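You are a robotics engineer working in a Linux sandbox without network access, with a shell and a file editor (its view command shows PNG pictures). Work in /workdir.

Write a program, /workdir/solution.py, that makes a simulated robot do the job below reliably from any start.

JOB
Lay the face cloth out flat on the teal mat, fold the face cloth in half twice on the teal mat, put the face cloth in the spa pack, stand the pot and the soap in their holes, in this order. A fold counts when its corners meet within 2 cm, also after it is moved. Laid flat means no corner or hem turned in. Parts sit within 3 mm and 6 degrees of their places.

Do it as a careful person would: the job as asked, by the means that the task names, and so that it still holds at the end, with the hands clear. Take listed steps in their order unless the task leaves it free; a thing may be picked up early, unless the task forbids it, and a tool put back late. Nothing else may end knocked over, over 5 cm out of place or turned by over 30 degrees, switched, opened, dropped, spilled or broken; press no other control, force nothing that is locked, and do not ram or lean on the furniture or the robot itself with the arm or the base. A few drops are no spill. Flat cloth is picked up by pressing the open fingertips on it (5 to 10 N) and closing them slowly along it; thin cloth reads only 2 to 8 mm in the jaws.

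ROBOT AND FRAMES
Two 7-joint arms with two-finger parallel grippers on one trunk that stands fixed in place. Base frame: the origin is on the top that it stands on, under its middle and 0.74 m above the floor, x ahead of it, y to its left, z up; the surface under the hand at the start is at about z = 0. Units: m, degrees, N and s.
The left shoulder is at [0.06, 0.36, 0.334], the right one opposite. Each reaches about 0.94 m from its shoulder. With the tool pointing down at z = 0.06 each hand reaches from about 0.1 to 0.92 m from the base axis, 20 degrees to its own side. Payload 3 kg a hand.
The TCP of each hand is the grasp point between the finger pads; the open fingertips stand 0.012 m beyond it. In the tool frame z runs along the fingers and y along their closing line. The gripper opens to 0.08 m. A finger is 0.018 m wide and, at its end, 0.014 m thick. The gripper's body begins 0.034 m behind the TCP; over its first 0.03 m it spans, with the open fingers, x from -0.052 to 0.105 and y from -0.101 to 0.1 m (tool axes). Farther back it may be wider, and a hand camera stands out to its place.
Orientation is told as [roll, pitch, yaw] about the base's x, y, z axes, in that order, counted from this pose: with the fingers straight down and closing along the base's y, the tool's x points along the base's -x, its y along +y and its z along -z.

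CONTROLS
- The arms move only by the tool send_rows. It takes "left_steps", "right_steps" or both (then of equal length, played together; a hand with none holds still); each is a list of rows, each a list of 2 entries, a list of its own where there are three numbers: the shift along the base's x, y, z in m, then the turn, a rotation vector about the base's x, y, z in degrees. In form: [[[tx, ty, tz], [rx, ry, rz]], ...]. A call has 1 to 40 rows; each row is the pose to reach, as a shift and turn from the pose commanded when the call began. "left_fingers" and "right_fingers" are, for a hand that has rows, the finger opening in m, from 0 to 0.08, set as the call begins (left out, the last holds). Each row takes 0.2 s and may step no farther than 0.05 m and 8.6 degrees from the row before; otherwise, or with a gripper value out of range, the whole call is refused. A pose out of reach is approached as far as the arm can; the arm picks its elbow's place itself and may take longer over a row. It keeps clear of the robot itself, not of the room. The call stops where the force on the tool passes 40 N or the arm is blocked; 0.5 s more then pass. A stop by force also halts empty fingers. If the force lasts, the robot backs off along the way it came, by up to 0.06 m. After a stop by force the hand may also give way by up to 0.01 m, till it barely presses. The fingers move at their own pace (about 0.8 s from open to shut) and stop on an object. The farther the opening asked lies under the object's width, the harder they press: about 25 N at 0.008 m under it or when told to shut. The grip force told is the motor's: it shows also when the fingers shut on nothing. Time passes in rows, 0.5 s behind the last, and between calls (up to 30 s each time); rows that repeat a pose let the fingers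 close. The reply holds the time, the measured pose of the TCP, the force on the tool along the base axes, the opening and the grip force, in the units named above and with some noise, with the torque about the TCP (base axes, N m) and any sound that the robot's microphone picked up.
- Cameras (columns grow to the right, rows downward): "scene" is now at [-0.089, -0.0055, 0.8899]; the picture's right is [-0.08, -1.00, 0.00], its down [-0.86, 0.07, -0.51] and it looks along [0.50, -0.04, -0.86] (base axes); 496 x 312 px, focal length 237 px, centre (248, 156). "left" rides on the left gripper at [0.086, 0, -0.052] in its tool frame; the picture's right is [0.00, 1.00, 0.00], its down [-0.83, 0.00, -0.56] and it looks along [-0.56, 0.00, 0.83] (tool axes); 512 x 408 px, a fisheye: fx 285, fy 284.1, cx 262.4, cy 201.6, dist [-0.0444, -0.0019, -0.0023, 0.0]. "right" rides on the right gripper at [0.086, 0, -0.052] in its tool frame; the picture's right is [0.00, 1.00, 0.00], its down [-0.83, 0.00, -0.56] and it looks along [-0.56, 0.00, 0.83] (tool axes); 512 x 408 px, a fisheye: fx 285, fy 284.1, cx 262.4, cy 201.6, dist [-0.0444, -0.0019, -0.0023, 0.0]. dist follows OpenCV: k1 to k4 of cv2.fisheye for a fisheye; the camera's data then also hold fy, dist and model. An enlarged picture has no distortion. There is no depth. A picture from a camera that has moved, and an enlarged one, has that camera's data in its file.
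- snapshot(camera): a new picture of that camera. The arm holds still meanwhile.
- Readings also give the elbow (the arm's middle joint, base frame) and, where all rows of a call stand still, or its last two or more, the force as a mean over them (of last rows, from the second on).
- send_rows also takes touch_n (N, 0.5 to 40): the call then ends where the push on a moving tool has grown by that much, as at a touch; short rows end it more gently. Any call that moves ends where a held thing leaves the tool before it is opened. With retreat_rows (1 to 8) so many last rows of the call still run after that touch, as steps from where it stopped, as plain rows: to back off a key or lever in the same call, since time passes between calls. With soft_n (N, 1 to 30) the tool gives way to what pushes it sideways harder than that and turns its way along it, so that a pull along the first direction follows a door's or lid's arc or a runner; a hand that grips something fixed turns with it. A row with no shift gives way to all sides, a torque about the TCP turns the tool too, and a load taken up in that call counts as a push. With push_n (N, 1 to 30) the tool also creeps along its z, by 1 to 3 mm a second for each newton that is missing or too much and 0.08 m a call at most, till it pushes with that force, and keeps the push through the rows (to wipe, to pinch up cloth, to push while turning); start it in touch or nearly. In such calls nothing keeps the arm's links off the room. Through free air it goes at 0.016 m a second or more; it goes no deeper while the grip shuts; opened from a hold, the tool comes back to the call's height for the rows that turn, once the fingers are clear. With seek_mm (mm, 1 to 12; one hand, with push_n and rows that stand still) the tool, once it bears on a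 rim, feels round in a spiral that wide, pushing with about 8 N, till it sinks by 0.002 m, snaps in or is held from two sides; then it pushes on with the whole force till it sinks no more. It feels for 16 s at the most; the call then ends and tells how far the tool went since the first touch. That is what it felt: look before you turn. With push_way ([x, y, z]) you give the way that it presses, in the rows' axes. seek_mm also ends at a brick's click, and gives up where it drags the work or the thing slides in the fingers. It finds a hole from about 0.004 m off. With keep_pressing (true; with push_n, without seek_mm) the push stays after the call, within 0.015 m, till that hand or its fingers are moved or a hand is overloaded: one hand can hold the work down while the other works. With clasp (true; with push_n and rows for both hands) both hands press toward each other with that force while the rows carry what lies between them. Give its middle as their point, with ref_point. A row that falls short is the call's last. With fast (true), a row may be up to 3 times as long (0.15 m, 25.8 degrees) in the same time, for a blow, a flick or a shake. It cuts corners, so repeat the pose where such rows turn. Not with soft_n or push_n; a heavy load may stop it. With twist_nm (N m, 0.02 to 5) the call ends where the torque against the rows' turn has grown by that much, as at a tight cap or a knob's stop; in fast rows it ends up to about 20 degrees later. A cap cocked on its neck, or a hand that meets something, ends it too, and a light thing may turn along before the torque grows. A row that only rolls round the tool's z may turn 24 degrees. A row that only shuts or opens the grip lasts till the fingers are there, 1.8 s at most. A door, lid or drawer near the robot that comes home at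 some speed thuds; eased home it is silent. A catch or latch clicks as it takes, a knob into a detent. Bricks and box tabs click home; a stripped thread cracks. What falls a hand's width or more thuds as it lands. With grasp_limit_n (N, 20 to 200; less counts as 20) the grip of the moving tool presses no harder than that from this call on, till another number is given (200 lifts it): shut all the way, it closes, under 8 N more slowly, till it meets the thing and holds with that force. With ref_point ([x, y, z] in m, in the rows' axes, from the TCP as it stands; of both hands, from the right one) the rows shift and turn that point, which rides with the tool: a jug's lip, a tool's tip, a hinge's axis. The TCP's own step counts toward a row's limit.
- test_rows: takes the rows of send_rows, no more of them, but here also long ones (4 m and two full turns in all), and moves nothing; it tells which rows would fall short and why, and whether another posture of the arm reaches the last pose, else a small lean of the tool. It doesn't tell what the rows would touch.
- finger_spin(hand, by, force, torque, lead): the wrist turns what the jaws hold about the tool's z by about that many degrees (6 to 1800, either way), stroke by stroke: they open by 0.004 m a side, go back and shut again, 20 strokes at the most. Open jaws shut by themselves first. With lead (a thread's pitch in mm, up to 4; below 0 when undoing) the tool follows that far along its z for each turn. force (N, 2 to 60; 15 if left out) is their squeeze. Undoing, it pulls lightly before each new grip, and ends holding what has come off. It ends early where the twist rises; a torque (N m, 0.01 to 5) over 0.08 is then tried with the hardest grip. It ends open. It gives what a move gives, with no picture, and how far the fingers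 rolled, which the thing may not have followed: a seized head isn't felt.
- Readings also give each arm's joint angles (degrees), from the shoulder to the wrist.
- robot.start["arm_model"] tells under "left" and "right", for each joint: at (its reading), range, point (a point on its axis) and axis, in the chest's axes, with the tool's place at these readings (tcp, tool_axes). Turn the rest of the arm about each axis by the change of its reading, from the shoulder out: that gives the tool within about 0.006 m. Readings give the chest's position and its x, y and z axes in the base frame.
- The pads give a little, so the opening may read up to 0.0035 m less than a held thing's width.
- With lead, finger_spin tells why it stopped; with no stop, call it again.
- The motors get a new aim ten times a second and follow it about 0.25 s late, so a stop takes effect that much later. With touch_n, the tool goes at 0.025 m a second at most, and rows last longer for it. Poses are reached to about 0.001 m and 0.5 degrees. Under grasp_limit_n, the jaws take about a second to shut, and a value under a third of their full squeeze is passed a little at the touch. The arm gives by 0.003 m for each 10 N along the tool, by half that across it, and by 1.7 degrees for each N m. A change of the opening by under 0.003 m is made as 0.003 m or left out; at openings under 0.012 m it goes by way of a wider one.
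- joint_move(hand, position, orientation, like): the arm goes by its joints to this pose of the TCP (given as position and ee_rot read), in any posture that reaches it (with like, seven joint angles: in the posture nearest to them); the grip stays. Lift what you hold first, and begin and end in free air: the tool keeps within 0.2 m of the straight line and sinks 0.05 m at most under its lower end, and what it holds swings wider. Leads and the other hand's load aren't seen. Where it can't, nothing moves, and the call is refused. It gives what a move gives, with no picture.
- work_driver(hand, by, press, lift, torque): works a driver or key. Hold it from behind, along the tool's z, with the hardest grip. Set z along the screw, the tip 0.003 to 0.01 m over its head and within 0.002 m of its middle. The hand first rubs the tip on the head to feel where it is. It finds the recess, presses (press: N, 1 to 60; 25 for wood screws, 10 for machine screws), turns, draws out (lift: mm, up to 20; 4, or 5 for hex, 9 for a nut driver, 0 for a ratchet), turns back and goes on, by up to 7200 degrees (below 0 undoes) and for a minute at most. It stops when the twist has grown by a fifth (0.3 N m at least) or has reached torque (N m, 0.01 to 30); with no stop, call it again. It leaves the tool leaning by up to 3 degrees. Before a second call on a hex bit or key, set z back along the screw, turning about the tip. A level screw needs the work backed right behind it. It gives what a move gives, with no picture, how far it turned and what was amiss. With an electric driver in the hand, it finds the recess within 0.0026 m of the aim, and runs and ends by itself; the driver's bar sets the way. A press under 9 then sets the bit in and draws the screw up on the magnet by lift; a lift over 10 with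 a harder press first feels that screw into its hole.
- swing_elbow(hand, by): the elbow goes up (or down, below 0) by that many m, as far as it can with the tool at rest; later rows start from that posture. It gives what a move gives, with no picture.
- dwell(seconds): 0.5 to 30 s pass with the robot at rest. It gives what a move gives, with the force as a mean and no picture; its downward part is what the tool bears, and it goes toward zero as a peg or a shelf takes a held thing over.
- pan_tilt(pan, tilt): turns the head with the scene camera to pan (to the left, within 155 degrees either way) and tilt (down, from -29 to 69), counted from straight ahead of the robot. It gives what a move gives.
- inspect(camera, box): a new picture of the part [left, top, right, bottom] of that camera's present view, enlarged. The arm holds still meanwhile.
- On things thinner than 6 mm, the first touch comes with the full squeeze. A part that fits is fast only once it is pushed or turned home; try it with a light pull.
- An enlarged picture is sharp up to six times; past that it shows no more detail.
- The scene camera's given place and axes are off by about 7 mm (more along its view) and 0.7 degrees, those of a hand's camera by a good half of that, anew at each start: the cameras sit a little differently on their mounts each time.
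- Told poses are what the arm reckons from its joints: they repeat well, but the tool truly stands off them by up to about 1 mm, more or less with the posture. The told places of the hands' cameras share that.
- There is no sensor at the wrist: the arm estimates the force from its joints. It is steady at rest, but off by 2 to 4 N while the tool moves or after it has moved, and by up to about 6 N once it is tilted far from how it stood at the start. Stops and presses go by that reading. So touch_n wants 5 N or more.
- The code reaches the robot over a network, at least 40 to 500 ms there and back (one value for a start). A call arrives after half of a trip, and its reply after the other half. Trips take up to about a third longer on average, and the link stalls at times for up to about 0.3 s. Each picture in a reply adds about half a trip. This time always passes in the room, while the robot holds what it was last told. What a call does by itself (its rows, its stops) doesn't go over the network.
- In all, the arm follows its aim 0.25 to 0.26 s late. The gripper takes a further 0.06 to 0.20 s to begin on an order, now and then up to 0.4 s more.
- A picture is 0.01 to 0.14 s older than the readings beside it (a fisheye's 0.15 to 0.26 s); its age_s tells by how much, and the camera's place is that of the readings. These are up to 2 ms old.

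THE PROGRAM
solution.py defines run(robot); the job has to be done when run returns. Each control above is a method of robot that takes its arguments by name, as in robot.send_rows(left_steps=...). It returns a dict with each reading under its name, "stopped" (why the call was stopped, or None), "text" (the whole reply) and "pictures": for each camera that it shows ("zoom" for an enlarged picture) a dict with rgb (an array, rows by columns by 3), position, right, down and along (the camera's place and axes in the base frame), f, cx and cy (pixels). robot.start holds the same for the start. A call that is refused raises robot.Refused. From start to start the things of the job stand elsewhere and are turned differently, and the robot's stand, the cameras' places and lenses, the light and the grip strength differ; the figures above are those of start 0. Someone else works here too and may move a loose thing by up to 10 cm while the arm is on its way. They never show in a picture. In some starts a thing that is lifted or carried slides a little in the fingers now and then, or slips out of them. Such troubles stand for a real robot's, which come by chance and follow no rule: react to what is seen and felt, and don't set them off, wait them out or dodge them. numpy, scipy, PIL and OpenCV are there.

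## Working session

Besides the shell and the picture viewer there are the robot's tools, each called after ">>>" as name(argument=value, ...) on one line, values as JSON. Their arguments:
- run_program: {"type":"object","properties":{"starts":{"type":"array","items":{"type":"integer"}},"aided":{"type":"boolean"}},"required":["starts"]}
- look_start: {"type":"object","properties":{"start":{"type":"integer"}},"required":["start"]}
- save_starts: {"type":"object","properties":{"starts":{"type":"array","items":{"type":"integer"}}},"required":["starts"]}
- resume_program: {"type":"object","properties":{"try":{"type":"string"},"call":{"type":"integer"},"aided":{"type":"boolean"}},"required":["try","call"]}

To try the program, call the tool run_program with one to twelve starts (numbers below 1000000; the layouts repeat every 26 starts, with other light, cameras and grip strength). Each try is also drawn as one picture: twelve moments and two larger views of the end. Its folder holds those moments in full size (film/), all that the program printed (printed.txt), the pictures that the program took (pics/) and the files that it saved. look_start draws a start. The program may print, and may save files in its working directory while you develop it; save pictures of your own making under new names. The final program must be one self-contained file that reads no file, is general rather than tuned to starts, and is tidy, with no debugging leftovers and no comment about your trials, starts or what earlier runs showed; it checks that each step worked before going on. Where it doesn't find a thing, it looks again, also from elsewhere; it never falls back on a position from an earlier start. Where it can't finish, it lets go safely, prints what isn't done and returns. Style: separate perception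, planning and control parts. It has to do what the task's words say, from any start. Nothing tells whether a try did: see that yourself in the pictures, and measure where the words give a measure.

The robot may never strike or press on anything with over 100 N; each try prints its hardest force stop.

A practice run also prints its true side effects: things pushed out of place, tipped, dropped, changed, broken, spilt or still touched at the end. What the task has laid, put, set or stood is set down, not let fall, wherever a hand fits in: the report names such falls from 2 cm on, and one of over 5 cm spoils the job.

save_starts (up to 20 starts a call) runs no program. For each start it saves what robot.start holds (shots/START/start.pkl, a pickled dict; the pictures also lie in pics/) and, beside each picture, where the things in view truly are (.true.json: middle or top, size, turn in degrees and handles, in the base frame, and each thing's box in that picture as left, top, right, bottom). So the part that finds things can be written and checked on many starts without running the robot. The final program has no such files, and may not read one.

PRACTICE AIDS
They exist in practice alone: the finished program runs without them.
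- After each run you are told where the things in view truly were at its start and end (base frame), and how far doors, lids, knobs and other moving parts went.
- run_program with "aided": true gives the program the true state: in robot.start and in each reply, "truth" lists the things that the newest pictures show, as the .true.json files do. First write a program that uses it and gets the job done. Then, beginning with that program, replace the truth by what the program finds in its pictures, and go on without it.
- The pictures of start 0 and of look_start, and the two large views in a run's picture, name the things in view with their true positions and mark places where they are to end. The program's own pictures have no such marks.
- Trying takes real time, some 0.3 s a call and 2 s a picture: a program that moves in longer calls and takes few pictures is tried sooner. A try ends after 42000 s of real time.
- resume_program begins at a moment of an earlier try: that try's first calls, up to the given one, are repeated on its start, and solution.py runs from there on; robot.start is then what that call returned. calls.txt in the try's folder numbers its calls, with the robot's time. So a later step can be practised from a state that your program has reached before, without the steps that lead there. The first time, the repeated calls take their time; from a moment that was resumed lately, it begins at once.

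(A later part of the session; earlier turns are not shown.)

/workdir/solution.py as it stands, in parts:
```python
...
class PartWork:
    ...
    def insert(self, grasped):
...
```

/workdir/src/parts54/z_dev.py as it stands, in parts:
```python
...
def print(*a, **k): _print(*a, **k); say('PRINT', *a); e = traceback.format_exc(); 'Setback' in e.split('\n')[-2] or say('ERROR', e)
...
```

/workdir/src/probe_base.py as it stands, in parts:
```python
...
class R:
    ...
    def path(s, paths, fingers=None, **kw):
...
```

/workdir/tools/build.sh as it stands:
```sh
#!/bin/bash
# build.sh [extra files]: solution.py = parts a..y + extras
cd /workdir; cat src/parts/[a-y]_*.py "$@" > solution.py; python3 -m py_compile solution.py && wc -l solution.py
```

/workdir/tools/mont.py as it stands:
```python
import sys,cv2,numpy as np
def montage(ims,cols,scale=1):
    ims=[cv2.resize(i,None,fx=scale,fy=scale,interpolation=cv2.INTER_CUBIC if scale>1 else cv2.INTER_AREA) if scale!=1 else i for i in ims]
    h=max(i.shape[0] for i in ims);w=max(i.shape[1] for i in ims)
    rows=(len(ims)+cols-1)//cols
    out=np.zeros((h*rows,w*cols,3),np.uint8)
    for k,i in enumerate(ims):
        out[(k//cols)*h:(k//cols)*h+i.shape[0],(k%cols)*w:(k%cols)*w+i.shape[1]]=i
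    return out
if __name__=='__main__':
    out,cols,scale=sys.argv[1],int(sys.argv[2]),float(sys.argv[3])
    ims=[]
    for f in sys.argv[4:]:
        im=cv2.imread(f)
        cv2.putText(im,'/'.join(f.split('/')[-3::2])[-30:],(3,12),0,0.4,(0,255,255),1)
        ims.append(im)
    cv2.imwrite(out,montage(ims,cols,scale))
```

```bash
cd /workdir; cat src/parts/c_cloth.py
```

```text
# ---- the cloth ----

@dataclass
class Corner:
    point: np.ndarray
    angle: float
    index: int


class Outline:
    """The cloth's outline from above: evenly spaced points, counter-clockwise."""
    STEP = 0.001

    def __init__(self, points, area):
        ring = gaussian_filter1d(points, 1.5, axis=0, mode='wrap')
        ring = np.vstack([ring, ring[:1]])
        way = np.concatenate([[0], np.cumsum(np.linalg.norm(np.diff(ring, axis=0), axis=1))])
        self.points = np.stack([np.interp(np.arange(0, way[-1], self.STEP), way, ring[:, i]) for i in (0, 1)], 1)
        self.area = area
        self.box, self.size = enclosing_box(self.points)

    def stretch(self, first, last):
        return self.points[np.arange(first, last + 1) % len(self.points)]

    def between(self, a, b):
        return self.stretch(a.index, a.index + (b.index - a.index) % len(self.points))

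    def line(self, first, last):
        points = self.stretch(first, last)
        along = np.linalg.svd(points - points.mean(0))[2][0]
        return points.mean(0), along * np.sign(along @ (points[-1] - points[0]))

    @cached_property
    def corners(self):
        """The sharp outward bends, each where the lines of its two hems cross."""
        ahead = np.roll(self.points, -22, 0) - self.points
        behind = self.points - np.roll(self.points, 22, 0)
        bend = (np.degrees(np.arctan2(*ahead.T[::-1]) - np.arctan2(*behind.T[::-1])) + 150) % 360 - 150
        peaks = (bend > 40) & (bend >= maximum_filter1d(bend, 51, mode='wrap'))
        corners = []
        for i in np.flatnonzero(peaks):
            (p, into), (q, out) = self.line(i - 30, i - 6), self.line(i + 6, i + 30)
            crossing = p + into * np.linalg.lstsq(np.stack([into, -out], 1), q - p, rcond=None)[0][0]
            point = crossing if length(crossing - self.points[i]) < 0.006 else self.points[i]
            corners.append(Corner(point, 180 - (heading(out) - heading(into)) % 360, i))
        return corners

    def bulge(self, a, b):
        """How far the outline strays from the straight line between two corners."""
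        return float(np.abs((self.between(a, b) - a.point) @ left_of(direction(b.point - a.point))).max())

    def ripple(self, a, b):
        """The size of the worst small kink in the hem between two corners."""
        hem = self.between(a, b)[8:-8] @ left_of(direction(b.point - a.point))
        return float(np.abs(hem - gaussian_filter1d(hem, 10, mode='nearest'))[8:-8].max()) if len(hem) > 30 else 0.0

    def depth(self, point):
        """How far inside the outline the point lies."""
        return cv2.pointPolygonTest(np.float32(self.points * 1000), (point * 1000).tolist(), True) / 1000

    def reach(self, point, way, width=0.009):
        """How far the cloth extends from the point along a direction, within a lane of that half-width."""
        lane = self.points[np.abs((self.points - point) @ left_of(way)) < width]
        along = (lane - point) @ way
        return float(np.median(along[along > along.max() - 0.012])) if len(lane) else 0.0


def find_cloth(views, z, grid=TABLE):
    """The outline of what is taken for cloth, at that height, by all views that can tell."""
    points = raised(grid.xy, z)
    seen = np.array([view.sees(points) for view in views])
    pink = np.array([view.shows('pink', points) for view in views]) & seen
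    unsure = np.array([view.is_clipped(0, points) for view in views]) | ~seen
    blobs = grid.blobs(tidy((pink | unsure).all(0) & pink.any(0), 5), 0.05 * CLOTH ** 2)
    return Outline(*blobs[0]) if blobs else None


def cloth_in_tray(view, tray):
    outline = find_cloth([view], TRAY_RIM / 2, Grid.around(tray.centre, 0.24, 0.002))
    return outline if outline and tray.covers(outline.box.centre, TRAY) else None


def flat_corners(outline, slack=0.0):
    """The four corners, counter-clockwise, if the outline is that of the whole cloth lying flat."""
    corners = sorted(outline.corners, key=lambda corner: corner.angle)[:4]
    corners.sort(key=lambda corner: corner.index)
    if len(corners) < 4 or outline.area < 0.96 * CLOTH ** 2:
        return None
    for a, b in zip(corners, corners[1:] + corners[:1]):
        if abs(length(a.point - b.point) - CLOTH) > 0.0095 + slack or not 68 < a.angle < 100:
            return None
        if outline.bulge(a, b) > 0.016 or outline.ripple(a, b) > 0.002:
            return None
    return np.array([corner.point for corner in corners])


def warp(outline, corners):
    """The way in which the flat cloth's hems bow out: two of them bulge and the other two are hollow."""
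    bows = np.zeros(2)
    for a, b in zip(corners, np.roll(corners, -1, 0)):
        out = -left_of(direction(b - a))
        bows += out * outline.reach((a + b) / 2, out, 0.07)
    return bows


@dataclass
class Stack:
    """Folded cloth. Its frame's x points from the first crease to the hems, and its y along that crease."""
    outline: Outline
    frame: Frame
    views: list
    top: float

    @classmethod
    def seen(cls, views, guess, layers):
        top = guess.z + layers * LAYER - 0.001
        outline = find_cloth(views, top - LAYER / 2, Grid.around(guess.centre, 0.24, 0.001))
        if outline is None:
            raise Setback('the folded cloth is not where it was left')
        return cls(outline, Frame(outline.box.centre, nearest_turn(outline.box.yaw, guess.yaw, 90), guess.z), views, top)

    def extent(self, axis, sign, lane):
        """How far the cloth reaches from the middle along one of its axes, in the lane at that offset."""
        start = self.frame.centre + self.frame.axes[1 - axis] * lane
        return self.outline.reach(start, self.frame.axes[axis] * sign, 0.006)

    def tip(self, side):
        """How far any layer reaches along the frame's axes, at the hems' corner on that side."""
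        local = self.frame.local(self.outline.points) * (1, side)
        return local[local.sum(1) > local.sum(1).max() - 0.025].max(0) * (1, side)

    def is_curled(self):
        """Whether an edge runs across the middle of the top face."""
        middle = raised(self.frame.world(Grid.around(np.zeros(2), 0.048, 0.0005).xy), self.top)
        return np.percentile(self.views[0].edges(middle, 1.5), 99) > 0.033


def silhouette_tips(grid, mask):
    """The corners of the patch in the mask that point along the grid's diagonal."""
    for outline, _ in grid.blobs(tidy(mask), 0.02 ** 2)[:1]:
        ring = cv2.approxPolyDP(np.float32(outline * 1000), 0.45, True)[:, 0] / 1000
        for before, tip, after in zip(np.roll(ring, 1, 0), ring, np.roll(ring, -1, 0)):
            into, out = direction(tip - before), direction(after - tip)
            is_inside = (tip > grid.xy[0, 0] + 0.01).all() and (tip < grid.xy[-1, -1] - 0.002).all()
            if is_inside and into @ out < 0.7 and left_of(into) @ out > 0 and (into - out).min() > -0.1:
                yield tip


def meeting_points(rays):
    """Where rays from different views meet, with the height. A ray is its view's number, its foot and its slope."""
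    numbers, feet, slopes = map(np.array, zip(*rays))
    heights = np.arange(-0.002, 0.03, 0.00025)
    places = feet + slopes * heights[:, None, None]
    misses = np.linalg.norm(places[:, :, None] - places[:, None], axis=-1)
    nearness = np.maximum(1 - misses / 0.0022, 0) * (numbers[:, None] != numbers)
    while nearness.sum(2).max() > 0.5:
        level, ray = np.unravel_index(nearness.sum(2).argmax(), nearness.shape[:2])
        bundle = np.append(np.flatnonzero(nearness[level, ray] > 0.2), ray)
        yield np.append(places[level, bundle].mean(0), heights[level])
        nearness[:, bundle] = nearness[:, :, bundle] = 0


class Corners:
    """The cloth's corners where they lie on one another, from sharp views of which the first is from above.

    They are told along the hems and away from the second crease, with their heights over the ground.
    """
    GRID = Grid((-0.055, 0.025), (-0.055, 0.025), 0.00025)

    def __init__(self, square, side, views):
        frame, ground = Frame(square.frame.world(square.tip(side)), square.frame.yaw), square.frame.z
        plane = frame.world(self.GRID.xy * (1, side))
        rays = [(number, tip, (frame.local(view.place[:2]) * (1, side) - tip) / (view.place[2] - ground))
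                for number, view in enumerate(views)
                for tip in silhouette_tips(self.GRID, view.shows('pink', raised(plane, ground)))]
        edges = np.max([view.edges(raised(plane, square.top), 1.2) for view in views], 0)
        faces = [face for face, _ in self.GRID.blobs(tidy(edges < 0.021, 9, 1), 0.02 ** 2)]
        self.standing_out = [point for point in meeting_points(rays) if point[2] > 0] if rays else []
        self.from_above = [tip + slope * 2 * LAYER for number, tip, slope in rays if number == 0]
        self.top = outermost(min(faces, key=lambda face: face.sum(1).min()), 45) + 0.0015 if faces else None

    @property
    def are_made_out(self):
        return self.top is not None and len(self.standing_out) > 0

    @property
    def second(self):
        """The corner that is taken for that of the second layer."""
        low = [corner for corner in self.standing_out if corner[2] < 2.35 * LAYER]
        return max(low, key=lambda corner: corner[0]) if low else min(self.standing_out, key=lambda corner: corner[2])

    def gap(self, hidden):
        """How far apart they lie. A lowest corner that is out of sight is taken to lie that far in from the second."""
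        points = [self.top, *self.from_above, *(corner[:2] for corner in self.standing_out)]
        if min(corner[2] for corner in self.standing_out) > 1.25 * LAYER:
            points.append(self.second[:2] - hidden)
        return max(length(a - b) for a in points for b in points)

    def gap_on_mat(self):
        return self.gap((0.004, 0.008)) if self.are_made_out else np.inf

    def gap_in_pack(self):
        """The wall may have turned the lowest corner under; the second one then stands too high or too low."""
        is_sound = self.are_made_out and 1.35 * LAYER < self.second[2] < 2.35 * LAYER
        return self.gap((0.011, 0.007)) if is_sound else np.inf


def check_strip(strip):
    """The cloth must be folded in half, hem on hem."""
    widths = [strip.extent(0, 1, lane) + strip.extent(0, -1, lane) for lane in (-0.12, 0.12)]
    if strip.outline.area > 0.545 * CLOTH ** 2 or not 0.295 < strip.outline.size[0] < 0.325 or max(widths) > 0.158:
        raise Setback('the corners do not meet after the first fold')


def check_square(square):
    if square.outline.size[0] > 0.19:
        raise Setback('the cloth is not folded to a square')


def check_in_bay(square, pack):
    bay = Frame(pack.world(BAY), pack.yaw)
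    if np.abs(bay.local(square.outline.points)).max() > 0.11:
        raise Setback('the cloth does not lie within the bay')
```

```bash
cd /workdir; tools/build.sh; timeout 500 python3 tools/dry.py 234 2>&1 | tail -5; python3 -m pyflakes solution.py 2>&1 | head; cp solution.py src/final_c.py; rm -rf src/parts60; cp -r src/parts src/parts60; md5sum solution.py; diff src/final_b.py solution.py
```

```text
2078 solution.py
dry ok 593 997
Not done: lay out, fold and stow the cloth (the cloth does not lie flat)
Not done: stand the pot in its hole
Not done: stand the soap in its hole
python3.13: No module named pyflakes
d4525fd0505d032218fb835e9b8a4497  solution.py
204c204
<             camera.cast = self.colour_cast()
---
>             camera.cast = colour_cast([self])
250,252c250,251
<     def colour_cast(self):
<         """The tint of the grey table top."""
<         points = raised(TABLE.xy[::4, ::4].reshape(-1, 2), 0)
---
>     def tints(self, points):
>         """How red and how blue the well lit ones of these points are, against their green."""
255,260c254
<         tints = (logs[:, [0, 2]] - logs[:, [1]])[(logs[:, 1] > np.log(70)) & (logs.max(1) < np.log(255))]
<         cast = np.zeros(2)
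<         for radius in (0.2, 0.12, 0.06):
<             near = tints[np.linalg.norm(tints - cast, axis=1) < radius]
<             cast = np.median(near, 0) if len(near) else cast
<         return cast
---
>         return (logs[:, [0, 2]] - logs[:, [1]])[(logs[:, 1] > np.log(70)) & (logs.max(1) < np.log(255))]
313a308,320
> def colour_cast(views, mat=None):
>     """The tint of the grey table top: the commonest tint in the views, leaving out the mat if its place is known."""
>     points = TABLE.xy[::4, ::4].reshape(-1, 2)
>     if mat:
>         points = points[np.abs(mat.local(points)).max(1) > MAT / 2 + 0.02]
>     tints = np.vstack([view.tints(raised(points, 0)) for view in views])
>     cast = np.zeros(2)
>     for radius in (np.inf, 0.2, 0.12, 0.06):
>         near = tints[np.linalg.norm(tints - cast, axis=1) < radius]
>         cast = np.median(near, 0) if len(near) else cast
>     return cast
> 
> 
343c350
<     """Fit the mat's place and the cameras' seats to the mat's edges; the cameras are updated."""
---
>     """Fit the mat's place and the cameras' seats to the mat's edges; the cameras' seats and casts are updated."""
344a352,353
>     for camera in cameras:
>         camera.cast = colour_cast([view for view in views if view.camera is camera], mat)
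833a843,849
> def ways_up(hand, here, z=0.2):
>     """Waypoints that take the hand into free air: straight up, slanting towards its own side, or with the other hand."""
>     straight = at_least(here, z)[hand]
>     aside = direction((PARKED[hand] - straight)[:2]) * 0.4 * (straight - here[hand])[2]
>     return [*solo(hand, straight, straight + (*aside, 0, 0, 0, 0)), at_least(here, z)]
> 
> 
1276,1278c1292,1298
<         """Park the hand with the arm in a posture like its first one."""
<         with suppress(Setback):
<             self.move([at_least(self.where([hand]), 0.2)])
---
>         """Park the hand with the arm in a posture like its first one. Such a move must begin in free air."""
>         for waypoint in ways_up(hand, self.where(HANDS)):
>             with suppress(Setback):
>                 self.move([waypoint])
>                 break
>         if self.pose(hand)[2] < SAFE_HEIGHT - 0.005:
>             raise Setback(f'the {hand} hand does not come up from the table')
```

>>> run_program(starts=[2003,2005,2007,2009,2010,2012,2013,2014,2016,2018,2020,2022])

```text
start 2003: the program ran to its end; ended at 714 s after 416 calls; force stops 0; side effects: none; picture: runs/060_start2003/film.png
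truly, at the start (base frame, m): face cloth middle [0.292, -0.282, 0.018], its own corners [[0.208, -0.384, 0.016], [0.396, -0.355, 0.007], [0.381, -0.204, 0.007], [0.181, -0.207, 0.011]], 40% lying open; teal mat top [0.5, -0.01, 0.0], turned 90.0 degrees; spa pack top [0.567, 0.307, 0.004], turned 90.0 degrees; spa pack middle [0.567, 0.345, 0.018], turned 90.0 degrees; night cream pot middle [0.375, 0.287, 0.016], turned 88.0 degrees; boxed soap middle [0.387, 0.362, 0.014], turned 117.0 degrees; face cloth tray middle [0.292, -0.28, 0.02], turned 99.0 degrees
truly, at the end (base frame, m): face cloth middle [0.559, 0.311, 0.018], its own corners [[0.613, 0.225, 0.013], [0.616, 0.23, 0.018], [0.607, 0.224, 0.027], [0.612, 0.227, 0.007]], 27% lying open; teal mat top [0.5, -0.01, 0.0], turned 90.0 degrees; spa pack top [0.568, 0.307, 0.004], turned 90.0 degrees; spa pack middle [0.568, 0.345, 0.018], turned 90.0 degrees; night cream pot middle [0.621, 0.448, 0.024], turned 88.0 degrees; boxed soap middle [0.534, 0.448, 0.022], turned 90.0 degrees; face cloth tray middle [0.292, -0.276, 0.02], turned 99.0 degrees

start 2005: the program ran to its end; ended at 1221 s after 719 calls; force stops 1, the hardest at 40 N; side effects: none; picture: runs/060_start2005/film.png
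truly, at the start (base frame, m): face cloth middle [0.413, -0.248, 0.018], its own corners [[0.392, -0.378, 0.016], [0.54, -0.259, 0.007], [0.452, -0.136, 0.007], [0.28, -0.239, 0.011]], 40% lying open; teal mat top [0.5, -0.01, 0.0], turned 90.0 degrees; spa pack top [0.577, 0.305, 0.004], turned 87.0 degrees; spa pack middle [0.579, 0.343, 0.018], turned 87.0 degrees; night cream pot middle [0.401, 0.279, 0.016], turned 80.0 degrees; boxed soap middle [0.37, 0.351, 0.014], turned 114.0 degrees; face cloth tray middle [0.413, -0.246, 0.02], turned 129.0 degrees
truly, at the end (base frame, m): face cloth middle [0.58, 0.314, 0.018], its own corners [[0.64, 0.227, 0.011], [0.644, 0.231, 0.022], [0.633, 0.233, 0.027], [0.642, 0.241, 0.007]], 26% lying open; teal mat top [0.5, -0.01, 0.0], turned 90.0 degrees; spa pack top [0.577, 0.305, 0.004], turned 87.0 degrees; spa pack middle [0.579, 0.343, 0.018], turned 87.0 degrees; night cream pot middle [0.636, 0.444, 0.024], turned 80.0 degrees; boxed soap middle [0.548, 0.447, 0.022], turned 87.0 degrees; face cloth tray middle [0.409, -0.248, 0.02], turned 129.0 degrees

start 2007: the program ran to its end; ended at 391 s after 266 calls; force stops 1, the hardest at 40 N; side effects: none; picture: runs/060_start2007/film.png
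truly, at the start (base frame, m): face cloth middle [0.379, -0.3, 0.018], its own corners [[0.293, -0.4, 0.016], [0.481, -0.376, 0.007], [0.471, -0.225, 0.007], [0.27, -0.223, 0.011]], 39% lying open; teal mat top [0.5, -0.01, 0.0], turned 90.0 degrees; spa pack top [0.577, 0.413, 0.004], turned -99.0 degrees; spa pack middle [0.571, 0.375, 0.018], turned -99.0 degrees; night cream pot middle [0.387, 0.277, 0.016], turned 86.0 degrees; boxed soap middle [0.338, 0.359, 0.014], turned -166.0 degrees; face cloth tray middle [0.38, -0.299, 0.02], turned 97.0 degrees
truly, at the end (base frame, m): face cloth middle [0.581, 0.409, 0.019], its own corners [[0.648, 0.488, 0.012], [0.651, 0.482, 0.021], [0.636, 0.484, 0.025], [0.653, 0.478, 0.007]], 26% lying open; teal mat top [0.5, -0.01, 0.0], turned 90.0 degrees; spa pack top [0.577, 0.412, 0.004], turned -99.0 degrees; spa pack middle [0.571, 0.375, 0.018], turned -99.0 degrees; night cream pot middle [0.503, 0.282, 0.024], turned 86.0 degrees; boxed soap middle [0.59, 0.268, 0.022], turned -100.0 degrees; face cloth tray middle [0.38, -0.299, 0.02], turned 97.0 degrees

start 2009: the program ran to its end; ended at 843 s after 491 calls; force stops 0; side effects: none; picture: runs/060_start2009/film.png
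truly, at the start (base frame, m): face cloth middle [0.469, -0.233, 0.018], its own corners [[0.422, -0.355, 0.016], [0.591, -0.27, 0.007], [0.53, -0.131, 0.007], [0.341, -0.196, 0.011]], 40% lying open; teal mat top [0.5, -0.01, 0.0], turned 90.0 degrees; spa pack top [0.579, 0.299, 0.004], turned 91.0 degrees; spa pack middle [0.578, 0.337, 0.018], turned 91.0 degrees; night cream pot middle [0.414, 0.274, 0.016], turned 92.0 degrees; boxed soap middle [0.361, 0.355, 0.014], turned 111.0 degrees; face cloth tray middle [0.47, -0.231, 0.02], turned 117.0 degrees
truly, at the end (base frame, m): face cloth middle [0.566, 0.297, 0.019], its own corners [[0.621, 0.208, 0.013], [0.623, 0.211, 0.022], [0.609, 0.216, 0.029], [0.618, 0.218, 0.008]], 25% lying open; teal mat top [0.5, -0.01, 0.0], turned 90.0 degrees; spa pack top [0.579, 0.299, 0.004], turned 91.0 degrees; spa pack middle [0.578, 0.337, 0.018], turned 91.0 degrees; night cream pot middle [0.628, 0.441, 0.024], turned 92.0 degrees; boxed soap middle [0.542, 0.439, 0.022], turned 92.0 degrees; face cloth tray middle [0.468, -0.233, 0.02], turned 117.0 degrees

start 2010: the program ran to its end; ended at 1241 s after 728 calls; force stops 0; side effects: none; picture: runs/060_start2010/film.png
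truly, at the start (base frame, m): face cloth middle [0.409, -0.317, 0.018], its own corners [[0.302, -0.393, 0.016], [0.49, -0.415, 0.007], [0.516, -0.266, 0.007], [0.322, -0.216, 0.011]], 40% lying open; teal mat top [0.5, -0.01, 0.0], turned 90.0 degrees; spa pack top [0.564, 0.307, 0.004], turned 88.0 degrees; spa pack middle [0.565, 0.345, 0.018], turned 88.0 degrees; night cream pot middle [0.408, 0.263, 0.016], turned 96.0 degrees; boxed soap middle [0.386, 0.364, 0.014], turned -144.0 degrees; face cloth tray middle [0.41, -0.316, 0.02], turned 83.0 degrees
truly, at the end (base frame, m): face cloth middle [0.553, 0.291, 0.019], its own corners [[0.606, 0.379, 0.011], [0.596, 0.368, 0.007], [0.602, 0.375, 0.027], [0.613, 0.376, 0.02]], 26% lying open; teal mat top [0.5, -0.01, 0.0], turned 90.0 degrees; spa pack top [0.561, 0.304, 0.004], turned 88.0 degrees; spa pack middle [0.562, 0.342, 0.018], turned 88.0 degrees; night cream pot middle [0.618, 0.444, 0.024], turned -44.0 degrees; boxed soap middle [0.532, 0.447, 0.022], turned -92.0 degrees; face cloth tray middle [0.41, -0.316, 0.02], turned 83.0 degrees

start 2012: the program ran to its end; ended at 643 s after 337 calls; force stops 0; side effects: none; picture: runs/060_start2012/film.png
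truly, at the start (base frame, m): face cloth middle [0.335, -0.284, 0.018], its own corners [[0.204, -0.298, 0.016], [0.357, -0.409, 0.007], [0.454, -0.292, 0.007], [0.309, -0.153, 0.011]], 40% lying open; teal mat top [0.5, -0.01, 0.0], turned 90.0 degrees; spa pack top [0.56, 0.305, 0.004], turned 86.0 degrees; spa pack middle [0.562, 0.343, 0.018], turned 86.0 degrees; night cream pot middle [0.395, 0.258, 0.016], turned 79.0 degrees; boxed soap middle [0.355, 0.358, 0.014], turned -21.0 degrees; face cloth tray middle [0.337, -0.284, 0.02], turned 54.0 degrees
truly, at the end (base frame, m): face cloth middle [0.547, 0.302, 0.018], its own corners [[0.614, 0.385, 0.01], [0.617, 0.376, 0.02], [0.604, 0.373, 0.025], [0.613, 0.375, 0.007]], 26% lying open; teal mat top [0.5, -0.01, 0.0], turned 90.0 degrees; spa pack top [0.561, 0.308, 0.004], turned 85.0 degrees; spa pack middle [0.565, 0.346, 0.018], turned 85.0 degrees; night cream pot middle [0.626, 0.444, 0.024], turned 77.0 degrees; boxed soap middle [0.539, 0.452, 0.022], turned -95.0 degrees; face cloth tray middle [0.34, -0.286, 0.02], turned 54.0 degrees

start 2013: the program ran to its end; ended at 980 s after 551 calls; force stops 0; side effects: none; picture: runs/060_start2013/film.png
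truly, at the start (base frame, m): face cloth middle [0.45, -0.256, 0.018], its own corners [[0.361, -0.354, 0.016], [0.55, -0.335, 0.007], [0.544, -0.184, 0.007], [0.343, -0.176, 0.011]], 40% lying open; teal mat top [0.5, -0.01, 0.0], turned 90.0 degrees; spa pack top [0.575, 0.421, 0.004], turned -86.0 degrees; spa pack middle [0.578, 0.383, 0.018], turned -86.0 degrees; night cream pot middle [0.41, 0.286, 0.016], turned 100.0 degrees; boxed soap middle [0.384, 0.374, 0.014], turned 131.0 degrees; face cloth tray middle [0.451, -0.255, 0.02], turned 96.0 degrees
truly, at the end (base frame, m): face cloth middle [0.562, 0.423, 0.017], its own corners [[0.623, 0.338, 0.01], [0.621, 0.349, 0.007], [0.619, 0.347, 0.031], [0.626, 0.346, 0.019]], 27% lying open; teal mat top [0.5, -0.01, 0.0], turned 90.0 degrees; spa pack top [0.575, 0.421, 0.004], turned -86.0 degrees; spa pack middle [0.578, 0.383, 0.018], turned -86.0 degrees; night cream pot middle [0.534, 0.276, 0.024], turned 100.0 degrees; boxed soap middle [0.621, 0.283, 0.022], turned 94.0 degrees; face cloth tray middle [0.452, -0.251, 0.02], turned 96.0 degrees

start 2014: the program ran to its end; ended at 771 s after 460 calls; force stops 1, the hardest at 40 N; side effects: none; picture: runs/060_start2014/film.png
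truly, at the start (base frame, m): face cloth middle [0.36, -0.246, 0.018], its own corners [[0.232, -0.279, 0.016], [0.4, -0.366, 0.007], [0.478, -0.236, 0.007], [0.314, -0.12, 0.011]], 40% lying open; teal mat top [0.5, -0.01, 0.0], turned 90.0 degrees; spa pack top [0.584, 0.301, 0.004], turned 94.0 degrees; spa pack middle [0.581, 0.339, 0.018], turned 94.0 degrees; night cream pot middle [0.381, 0.289, 0.016], turned 117.0 degrees; boxed soap middle [0.33, 0.363, 0.014], turned 68.0 degrees; face cloth tray middle [0.361, -0.245, 0.02], turned 63.0 degrees
truly, at the end (base frame, m): face cloth middle [0.577, 0.291, 0.019], its own corners [[0.632, 0.377, 0.012], [0.624, 0.368, 0.007], [0.631, 0.376, 0.025], [0.64, 0.376, 0.019]], 27% lying open; teal mat top [0.5, -0.01, 0.0], turned 90.0 degrees; spa pack top [0.584, 0.301, 0.004], turned 94.0 degrees; spa pack middle [0.581, 0.339, 0.018], turned 94.0 degrees; night cream pot middle [0.626, 0.445, 0.024], turned 117.0 degrees; boxed soap middle [0.539, 0.439, 0.022], turned 94.0 degrees; face cloth tray middle [0.367, -0.245, 0.02], turned 63.0 degrees

start 2016: the program ran to its end; ended at 529 s after 314 calls; force stops 0; side effects: none; picture: runs/060_start2016/film.png
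truly, at the start (base frame, m): face cloth middle [0.404, -0.221, 0.018], its own corners [[0.333, -0.332, 0.016], [0.516, -0.281, 0.007], [0.483, -0.133, 0.007], [0.285, -0.161, 0.011]], 40% lying open; teal mat top [0.5, -0.01, 0.0], turned 90.0 degrees; spa pack top [0.567, 0.307, 0.004], turned 90.0 degrees; spa pack middle [0.567, 0.345, 0.018], turned 90.0 degrees; night cream pot middle [0.403, 0.258, 0.016], turned 90.0 degrees; boxed soap middle [0.415, 0.38, 0.014], turned -159.0 degrees; face cloth tray middle [0.405, -0.22, 0.02], turned 106.0 degrees
truly, at the end (base frame, m): face cloth middle [0.564, 0.304, 0.018], its own corners [[0.605, 0.397, 0.008], [0.614, 0.395, 0.017], [0.599, 0.393, 0.025], [0.611, 0.381, 0.007]], 26% lying open; teal mat top [0.5, -0.01, 0.0], turned 90.0 degrees; spa pack top [0.569, 0.308, 0.004], turned 90.0 degrees; spa pack middle [0.568, 0.346, 0.018], turned 90.0 degrees; night cream pot middle [0.619, 0.449, 0.024], turned 95.0 degrees; boxed soap middle [0.532, 0.448, 0.022], turned 90.0 degrees; face cloth tray middle [0.402, -0.216, 0.02], turned 106.0 degrees

start 2018: the program ran to its end; ended at 1313 s after 702 calls; force stops 0; side effects: none; picture: runs/060_start2018/film.png
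truly, at the start (base frame, m): face cloth middle [0.428, -0.301, 0.018], its own corners [[0.358, -0.412, 0.016], [0.54, -0.361, 0.007], [0.508, -0.213, 0.007], [0.309, -0.24, 0.011]], 40% lying open; teal mat top [0.5, -0.01, 0.0], turned 90.0 degrees; spa pack top [0.569, 0.299, 0.004], turned 91.0 degrees; spa pack middle [0.568, 0.337, 0.018], turned 91.0 degrees; night cream pot middle [0.401, 0.292, 0.016], turned 88.0 degrees; boxed soap middle [0.399, 0.393, 0.014], turned 22.0 degrees; face cloth tray middle [0.429, -0.299, 0.02], turned 106.0 degrees
truly, at the end (base frame, m): face cloth middle [0.57, 0.293, 0.019], its own corners [[0.633, 0.377, 0.012], [0.637, 0.367, 0.018], [0.626, 0.368, 0.024], [0.633, 0.374, 0.007]], 26% lying open; teal mat top [0.5, -0.01, 0.0], turned 90.0 degrees; spa pack top [0.569, 0.3, 0.004], turned 91.0 degrees; spa pack middle [0.568, 0.337, 0.018], turned 91.0 degrees; night cream pot middle [0.619, 0.441, 0.024], turned 88.0 degrees; boxed soap middle [0.531, 0.44, 0.022], turned 91.0 degrees; face cloth tray middle [0.435, -0.319, 0.02], turned 106.0 degrees

start 2020: the program ran to its end; ended at 1401 s after 699 calls; force stops 0; side effects: none; picture: runs/060_start2020/film.png
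truly, at the start (base frame, m): face cloth middle [0.426, -0.279, 0.018], its own corners [[0.404, -0.409, 0.016], [0.552, -0.291, 0.007], [0.465, -0.167, 0.007], [0.293, -0.269, 0.011]], 40% lying open; teal mat top [0.5, -0.01, 0.0], turned 90.0 degrees; spa pack top [0.546, 0.298, 0.004], turned 88.0 degrees; spa pack middle [0.547, 0.336, 0.018], turned 88.0 degrees; night cream pot middle [0.392, 0.299, 0.016], turned 101.0 degrees; boxed soap middle [0.379, 0.405, 0.014], turned 146.0 degrees; face cloth tray middle [0.426, -0.277, 0.02], turned 129.0 degrees
truly, at the end (base frame, m): face cloth middle [0.54, 0.303, 0.02], its own corners [[0.591, 0.217, 0.011], [0.583, 0.223, 0.007], [0.583, 0.223, 0.024], [0.6, 0.221, 0.02]], 26% lying open; teal mat top [0.5, -0.01, 0.0], turned 90.0 degrees; spa pack top [0.548, 0.299, 0.004], turned 88.0 degrees; spa pack middle [0.549, 0.337, 0.018], turned 88.0 degrees; night cream pot middle [0.606, 0.438, 0.024], turned -29.0 degrees; boxed soap middle [0.519, 0.44, 0.022], turned 88.0 degrees; face cloth tray middle [0.424, -0.28, 0.02], turned 129.0 degrees

start 2022: the program ran to its end; ended at 483 s after 234 calls; force stops 1, the hardest at 40 N; side effects: none; picture: runs/060_start2022/film.png
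truly, at the start (base frame, m): face cloth middle [0.385, -0.28, 0.018], its own corners [[0.287, -0.368, 0.016], [0.476, -0.368, 0.007], [0.485, -0.216, 0.007], [0.286, -0.19, 0.011]], 40% lying open; teal mat top [0.5, -0.01, 0.0], turned 90.0 degrees; spa pack top [0.581, 0.305, 0.004], turned 87.0 degrees; spa pack middle [0.583, 0.343, 0.018], turned 87.0 degrees; night cream pot middle [0.387, 0.276, 0.016], turned 91.0 degrees; boxed soap middle [0.393, 0.361, 0.014], turned -7.0 degrees; face cloth tray middle [0.386, -0.279, 0.02], turned 90.0 degrees
truly, at the end (base frame, m): face cloth middle [0.574, 0.302, 0.019], its own corners [[0.623, 0.392, 0.008], [0.632, 0.387, 0.019], [0.617, 0.39, 0.022], [0.631, 0.376, 0.007]], 26% lying open; teal mat top [0.5, -0.01, 0.0], turned 90.0 degrees; spa pack top [0.578, 0.306, 0.004], turned 86.0 degrees; spa pack middle [0.58, 0.344, 0.018], turned 86.0 degrees; night cream pot middle [0.64, 0.443, 0.024], turned 91.0 degrees; boxed soap middle [0.552, 0.448, 0.022], turned -94.0 degrees; face cloth tray middle [0.388, -0.291, 0.02], turned 91.0 degrees
```

```bash
cd /workdir; cat > tools/r60.py <<'EOF'
import numpy as np
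# start: corners, pack start, pack end(yaw), pot, soap(yaw), tray start, tray end
D={
2003:([[0.613,0.225,0.013],[0.616,0.23,0.018],[0.607,0.224,0.027],[0.612,0.227,0.007]],(0.567,0.345),(0.568,0.345,90),(0.621,0.448,0.024),(0.534,0.448,0.022,90),(0.292,-0.28),(0.292,-0.276)),
2005:([[0.64,0.227,0.011],[0.644,0.231,0.022],[0.633,0.233,0.027],[0.642,0.241,0.007]],(0.579,0.343),(0.579,0.343,87),(0.636,0.444,0.024),(0.548,0.447,0.022,87),(0.413,-0.246),(0.409,-0.248)),
2007:([[0.648,0.488,0.012],[0.651,0.482,0.021],[0.636,0.484,0.025],[0.653,0.478,0.007]],(0.571,0.375),(0.571,0.375,-99),(0.503,0.282,0.024),(0.59,0.268,0.022,-100),(0.38,-0.299),(0.38,-0.299)),
2009:([[0.621,0.208,0.013],[0.623,0.211,0.022],[0.609,0.216,0.029],[0.618,0.218,0.008]],(0.578,0.337),(0.578,0.337,91),(0.628,0.441,0.024),(0.542,0.439,0.022,92),(0.47,-0.231),(0.468,-0.233)),
2010:([[0.606,0.379,0.011],[0.596,0.368,0.007],[0.602,0.375,0.027],[0.613,0.376,0.02]],(0.565,0.345),(0.562,0.342,88),(0.618,0.444,0.024),(0.532,0.447,0.022,-92),(0.41,-0.316),(0.41,-0.316)),
2012:([[0.614,0.385,0.01],[0.617,0.376,0.02],[0.604,0.373,0.025],[0.613,0.375,0.007]],(0.562,0.343),(0.565,0.346,85),(0.626,0.444,0.024),(0.539,0.452,0.022,-95),(0.337,-0.284),(0.34,-0.286)),
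2013:([[0.623,0.338,0.01],[0.621,0.349,0.007],[0.619,0.347,0.031],[0.626,0.346,0.019]],(0.578,0.383),(0.578,0.383,-86),(0.534,0.276,0.024),(0.621,0.283,0.022,94),(0.451,-0.255),(0.452,-0.251)),
2014:([[0.632,0.377,0.012],[0.624,0.368,0.007],[0.631,0.376,0.025],[0.64,0.376,0.019]],(0.581,0.339),(0.581,0.339,94),(0.626,0.445,0.024),(0.539,0.439,0.022,94),(0.361,-0.245),(0.367,-0.245)),
2016:([[0.605,0.397,0.008],[0.614,0.395,0.017],[0.599,0.393,0.025],[0.611,0.381,0.007]],(0.567,0.345),(0.568,0.346,90),(0.619,0.449,0.024),(0.532,0.448,0.022,90),(0.405,-0.22),(0.402,-0.216)),
2018:([[0.633,0.377,0.012],[0.637,0.367,0.018],[0.626,0.368,0.024],[0.633,0.374,0.007]],(0.568,0.337),(0.568,0.337,91),(0.619,0.441,0.024),(0.531,0.44,0.022,91),(0.429,-0.299),(0.435,-0.319)),
2020:([[0.591,0.217,0.011],[0.583,0.223,0.007],[0.583,0.223,0.024],[0.6,0.221,0.02]],(0.547,0.336),(0.549,0.337,88),(0.606,0.438,0.024),(0.519,0.44,0.022,88),(0.426,-0.277),(0.424,-0.28)),
2022:([[0.623,0.392,0.008],[0.632,0.387,0.019],[0.617,0.39,0.022],[0.631,0.376,0.007]],(0.583,0.343),(0.58,0.344,86),(0.64,0.443,0.024),(0.552,0.448,0.022,-94),(0.386,-0.279),(0.388,-0.291)),
}
for s,(c,p0,p,pot,so,t0,t1) in D.items():
    c=np.array(c); a=np.radians(p[2]); A=np.array([[np.cos(a),np.sin(a)],[-np.sin(a),np.cos(a)]])
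    off=lambda q,h:np.linalg.norm(A@(np.array(q[:2])-p[:2])-h)*1000
    print(s,'gap xy %.1f 3d %.1f | pot %.1f z %.3f | soap %.1f z %.3f turn %d | pack moved %.0f tray %.0f'%(max(np.hypot(*(a-b)[:2]) for a in c for b in c)*1000,max(np.linalg.norm(a-b) for a in c for b in c)*1000,off(pot,(0.1033,-0.0516)),pot[2],off(so,(0.1033,0.036)),so[2],(so[3]-p[2]+90)%180-90,np.hypot(p[0]-p0[0],p[1]-p0[1])*1000,np.hypot(t0[0]-t1[0],t0[1]-t1[1])*1000))
EOF
python3 tools/r60.py; for d in runs/060_start*; do echo "$d printed: [$(cat $d/printed.txt)] joint_moves $(grep -c joint_move $d/calls.txt)"; done; md5sum solution.py runs/060_start2003/solution.py
python3 - <<'EOF'
import sys; sys.path.insert(0,'/workdir/tools')
import cv2,glob
from mont import montage
ims=[]
for d in sorted(glob.glob('/workdir/runs/060_start*')):
    im=cv2.imread(sorted(glob.glob(d+'/film/*.png'))[-1]); cv2.putText(im,d[-4:],(4,16),0,0.6,(0,255,255),2); ims.append(im)
cv2.imwrite('/tmp/m.png',montage(ims,3,1))
EOF
```

```text
2003 gap xy 10.8 3d 20.8 | pot 1.4 z 0.024 | soap 2.0 z 0.022 turn 0 | pack moved 1 tray 4
2005 gap xy 14.1 3d 23.3 | pot 0.5 z 0.024 | soap 1.1 z 0.022 turn 0 | pack moved 0 tray 4
2007 gap xy 18.0 3d 25.5 | pot 1.3 z 0.024 | soap 0.8 z 0.022 turn -1 | pack moved 0 tray 0
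2009 gap xy 14.9 3d 22.9 | pot 0.3 z 0.024 | soap 1.9 z 0.022 turn 1 | pack moved 0 tray 3
2010 gap xy 18.8 3d 22.8 | pot 1.0 z 0.024 | soap 2.4 z 0.022 turn 0 | pack moved 4 tray 0
2012 gap xy 15.6 3d 21.7 | pot 0.7 z 0.024 | soap 0.9 z 0.022 turn 0 | pack moved 4 tray 4
2013 gap xy 11.2 3d 24.2 | pot 0.4 z 0.024 | soap 0.5 z 0.022 turn 0 | pack moved 0 tray 4
2014 gap xy 17.9 3d 21.5 | pot 1.0 z 0.024 | soap 1.2 z 0.022 turn 0 | pack moved 0 tray 6
2016 gap xy 17.1 3d 24.7 | pot 0.7 z 0.024 | soap 1.3 z 0.022 turn 0 | pack moved 1 tray 5
2018 gap xy 11.4 3d 19.3 | pot 1.2 z 0.024 | soap 0.9 z 0.022 turn 0 | pack moved 0 tray 21
2020 gap xy 17.1 3d 21.5 | pot 1.9 z 0.024 | soap 2.8 z 0.022 turn 0 | pack moved 2 tray 4
2022 gap xy 19.8 3d 24.8 | pot 1.4 z 0.024 | soap 1.7 z 0.022 turn 0 | pack moved 3 tray 12
runs/060_start2003 printed: [] joint_moves 0
runs/060_start2005 printed: [] joint_moves 1
runs/060_start2007 printed: [] joint_moves 1
runs/060_start2009 printed: [] joint_moves 0
runs/060_start2010 printed: [] joint_moves 0
runs/060_start2012 printed: [] joint_moves 0
runs/060_start2013 printed: [] joint_moves 1
runs/060_start2014 printed: [] joint_moves 0
runs/060_start2016 printed: [] joint_moves 1
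runs/060_start2018 printed: [] joint_moves 0
runs/060_start2020 printed: [] joint_moves 0
runs/060_start2022 printed: [] joint_moves 0
d4525fd0505d032218fb835e9b8a4497  solution.py
d4525fd0505d032218fb835e9b8a4497  runs/060_start2003/solution.py
```

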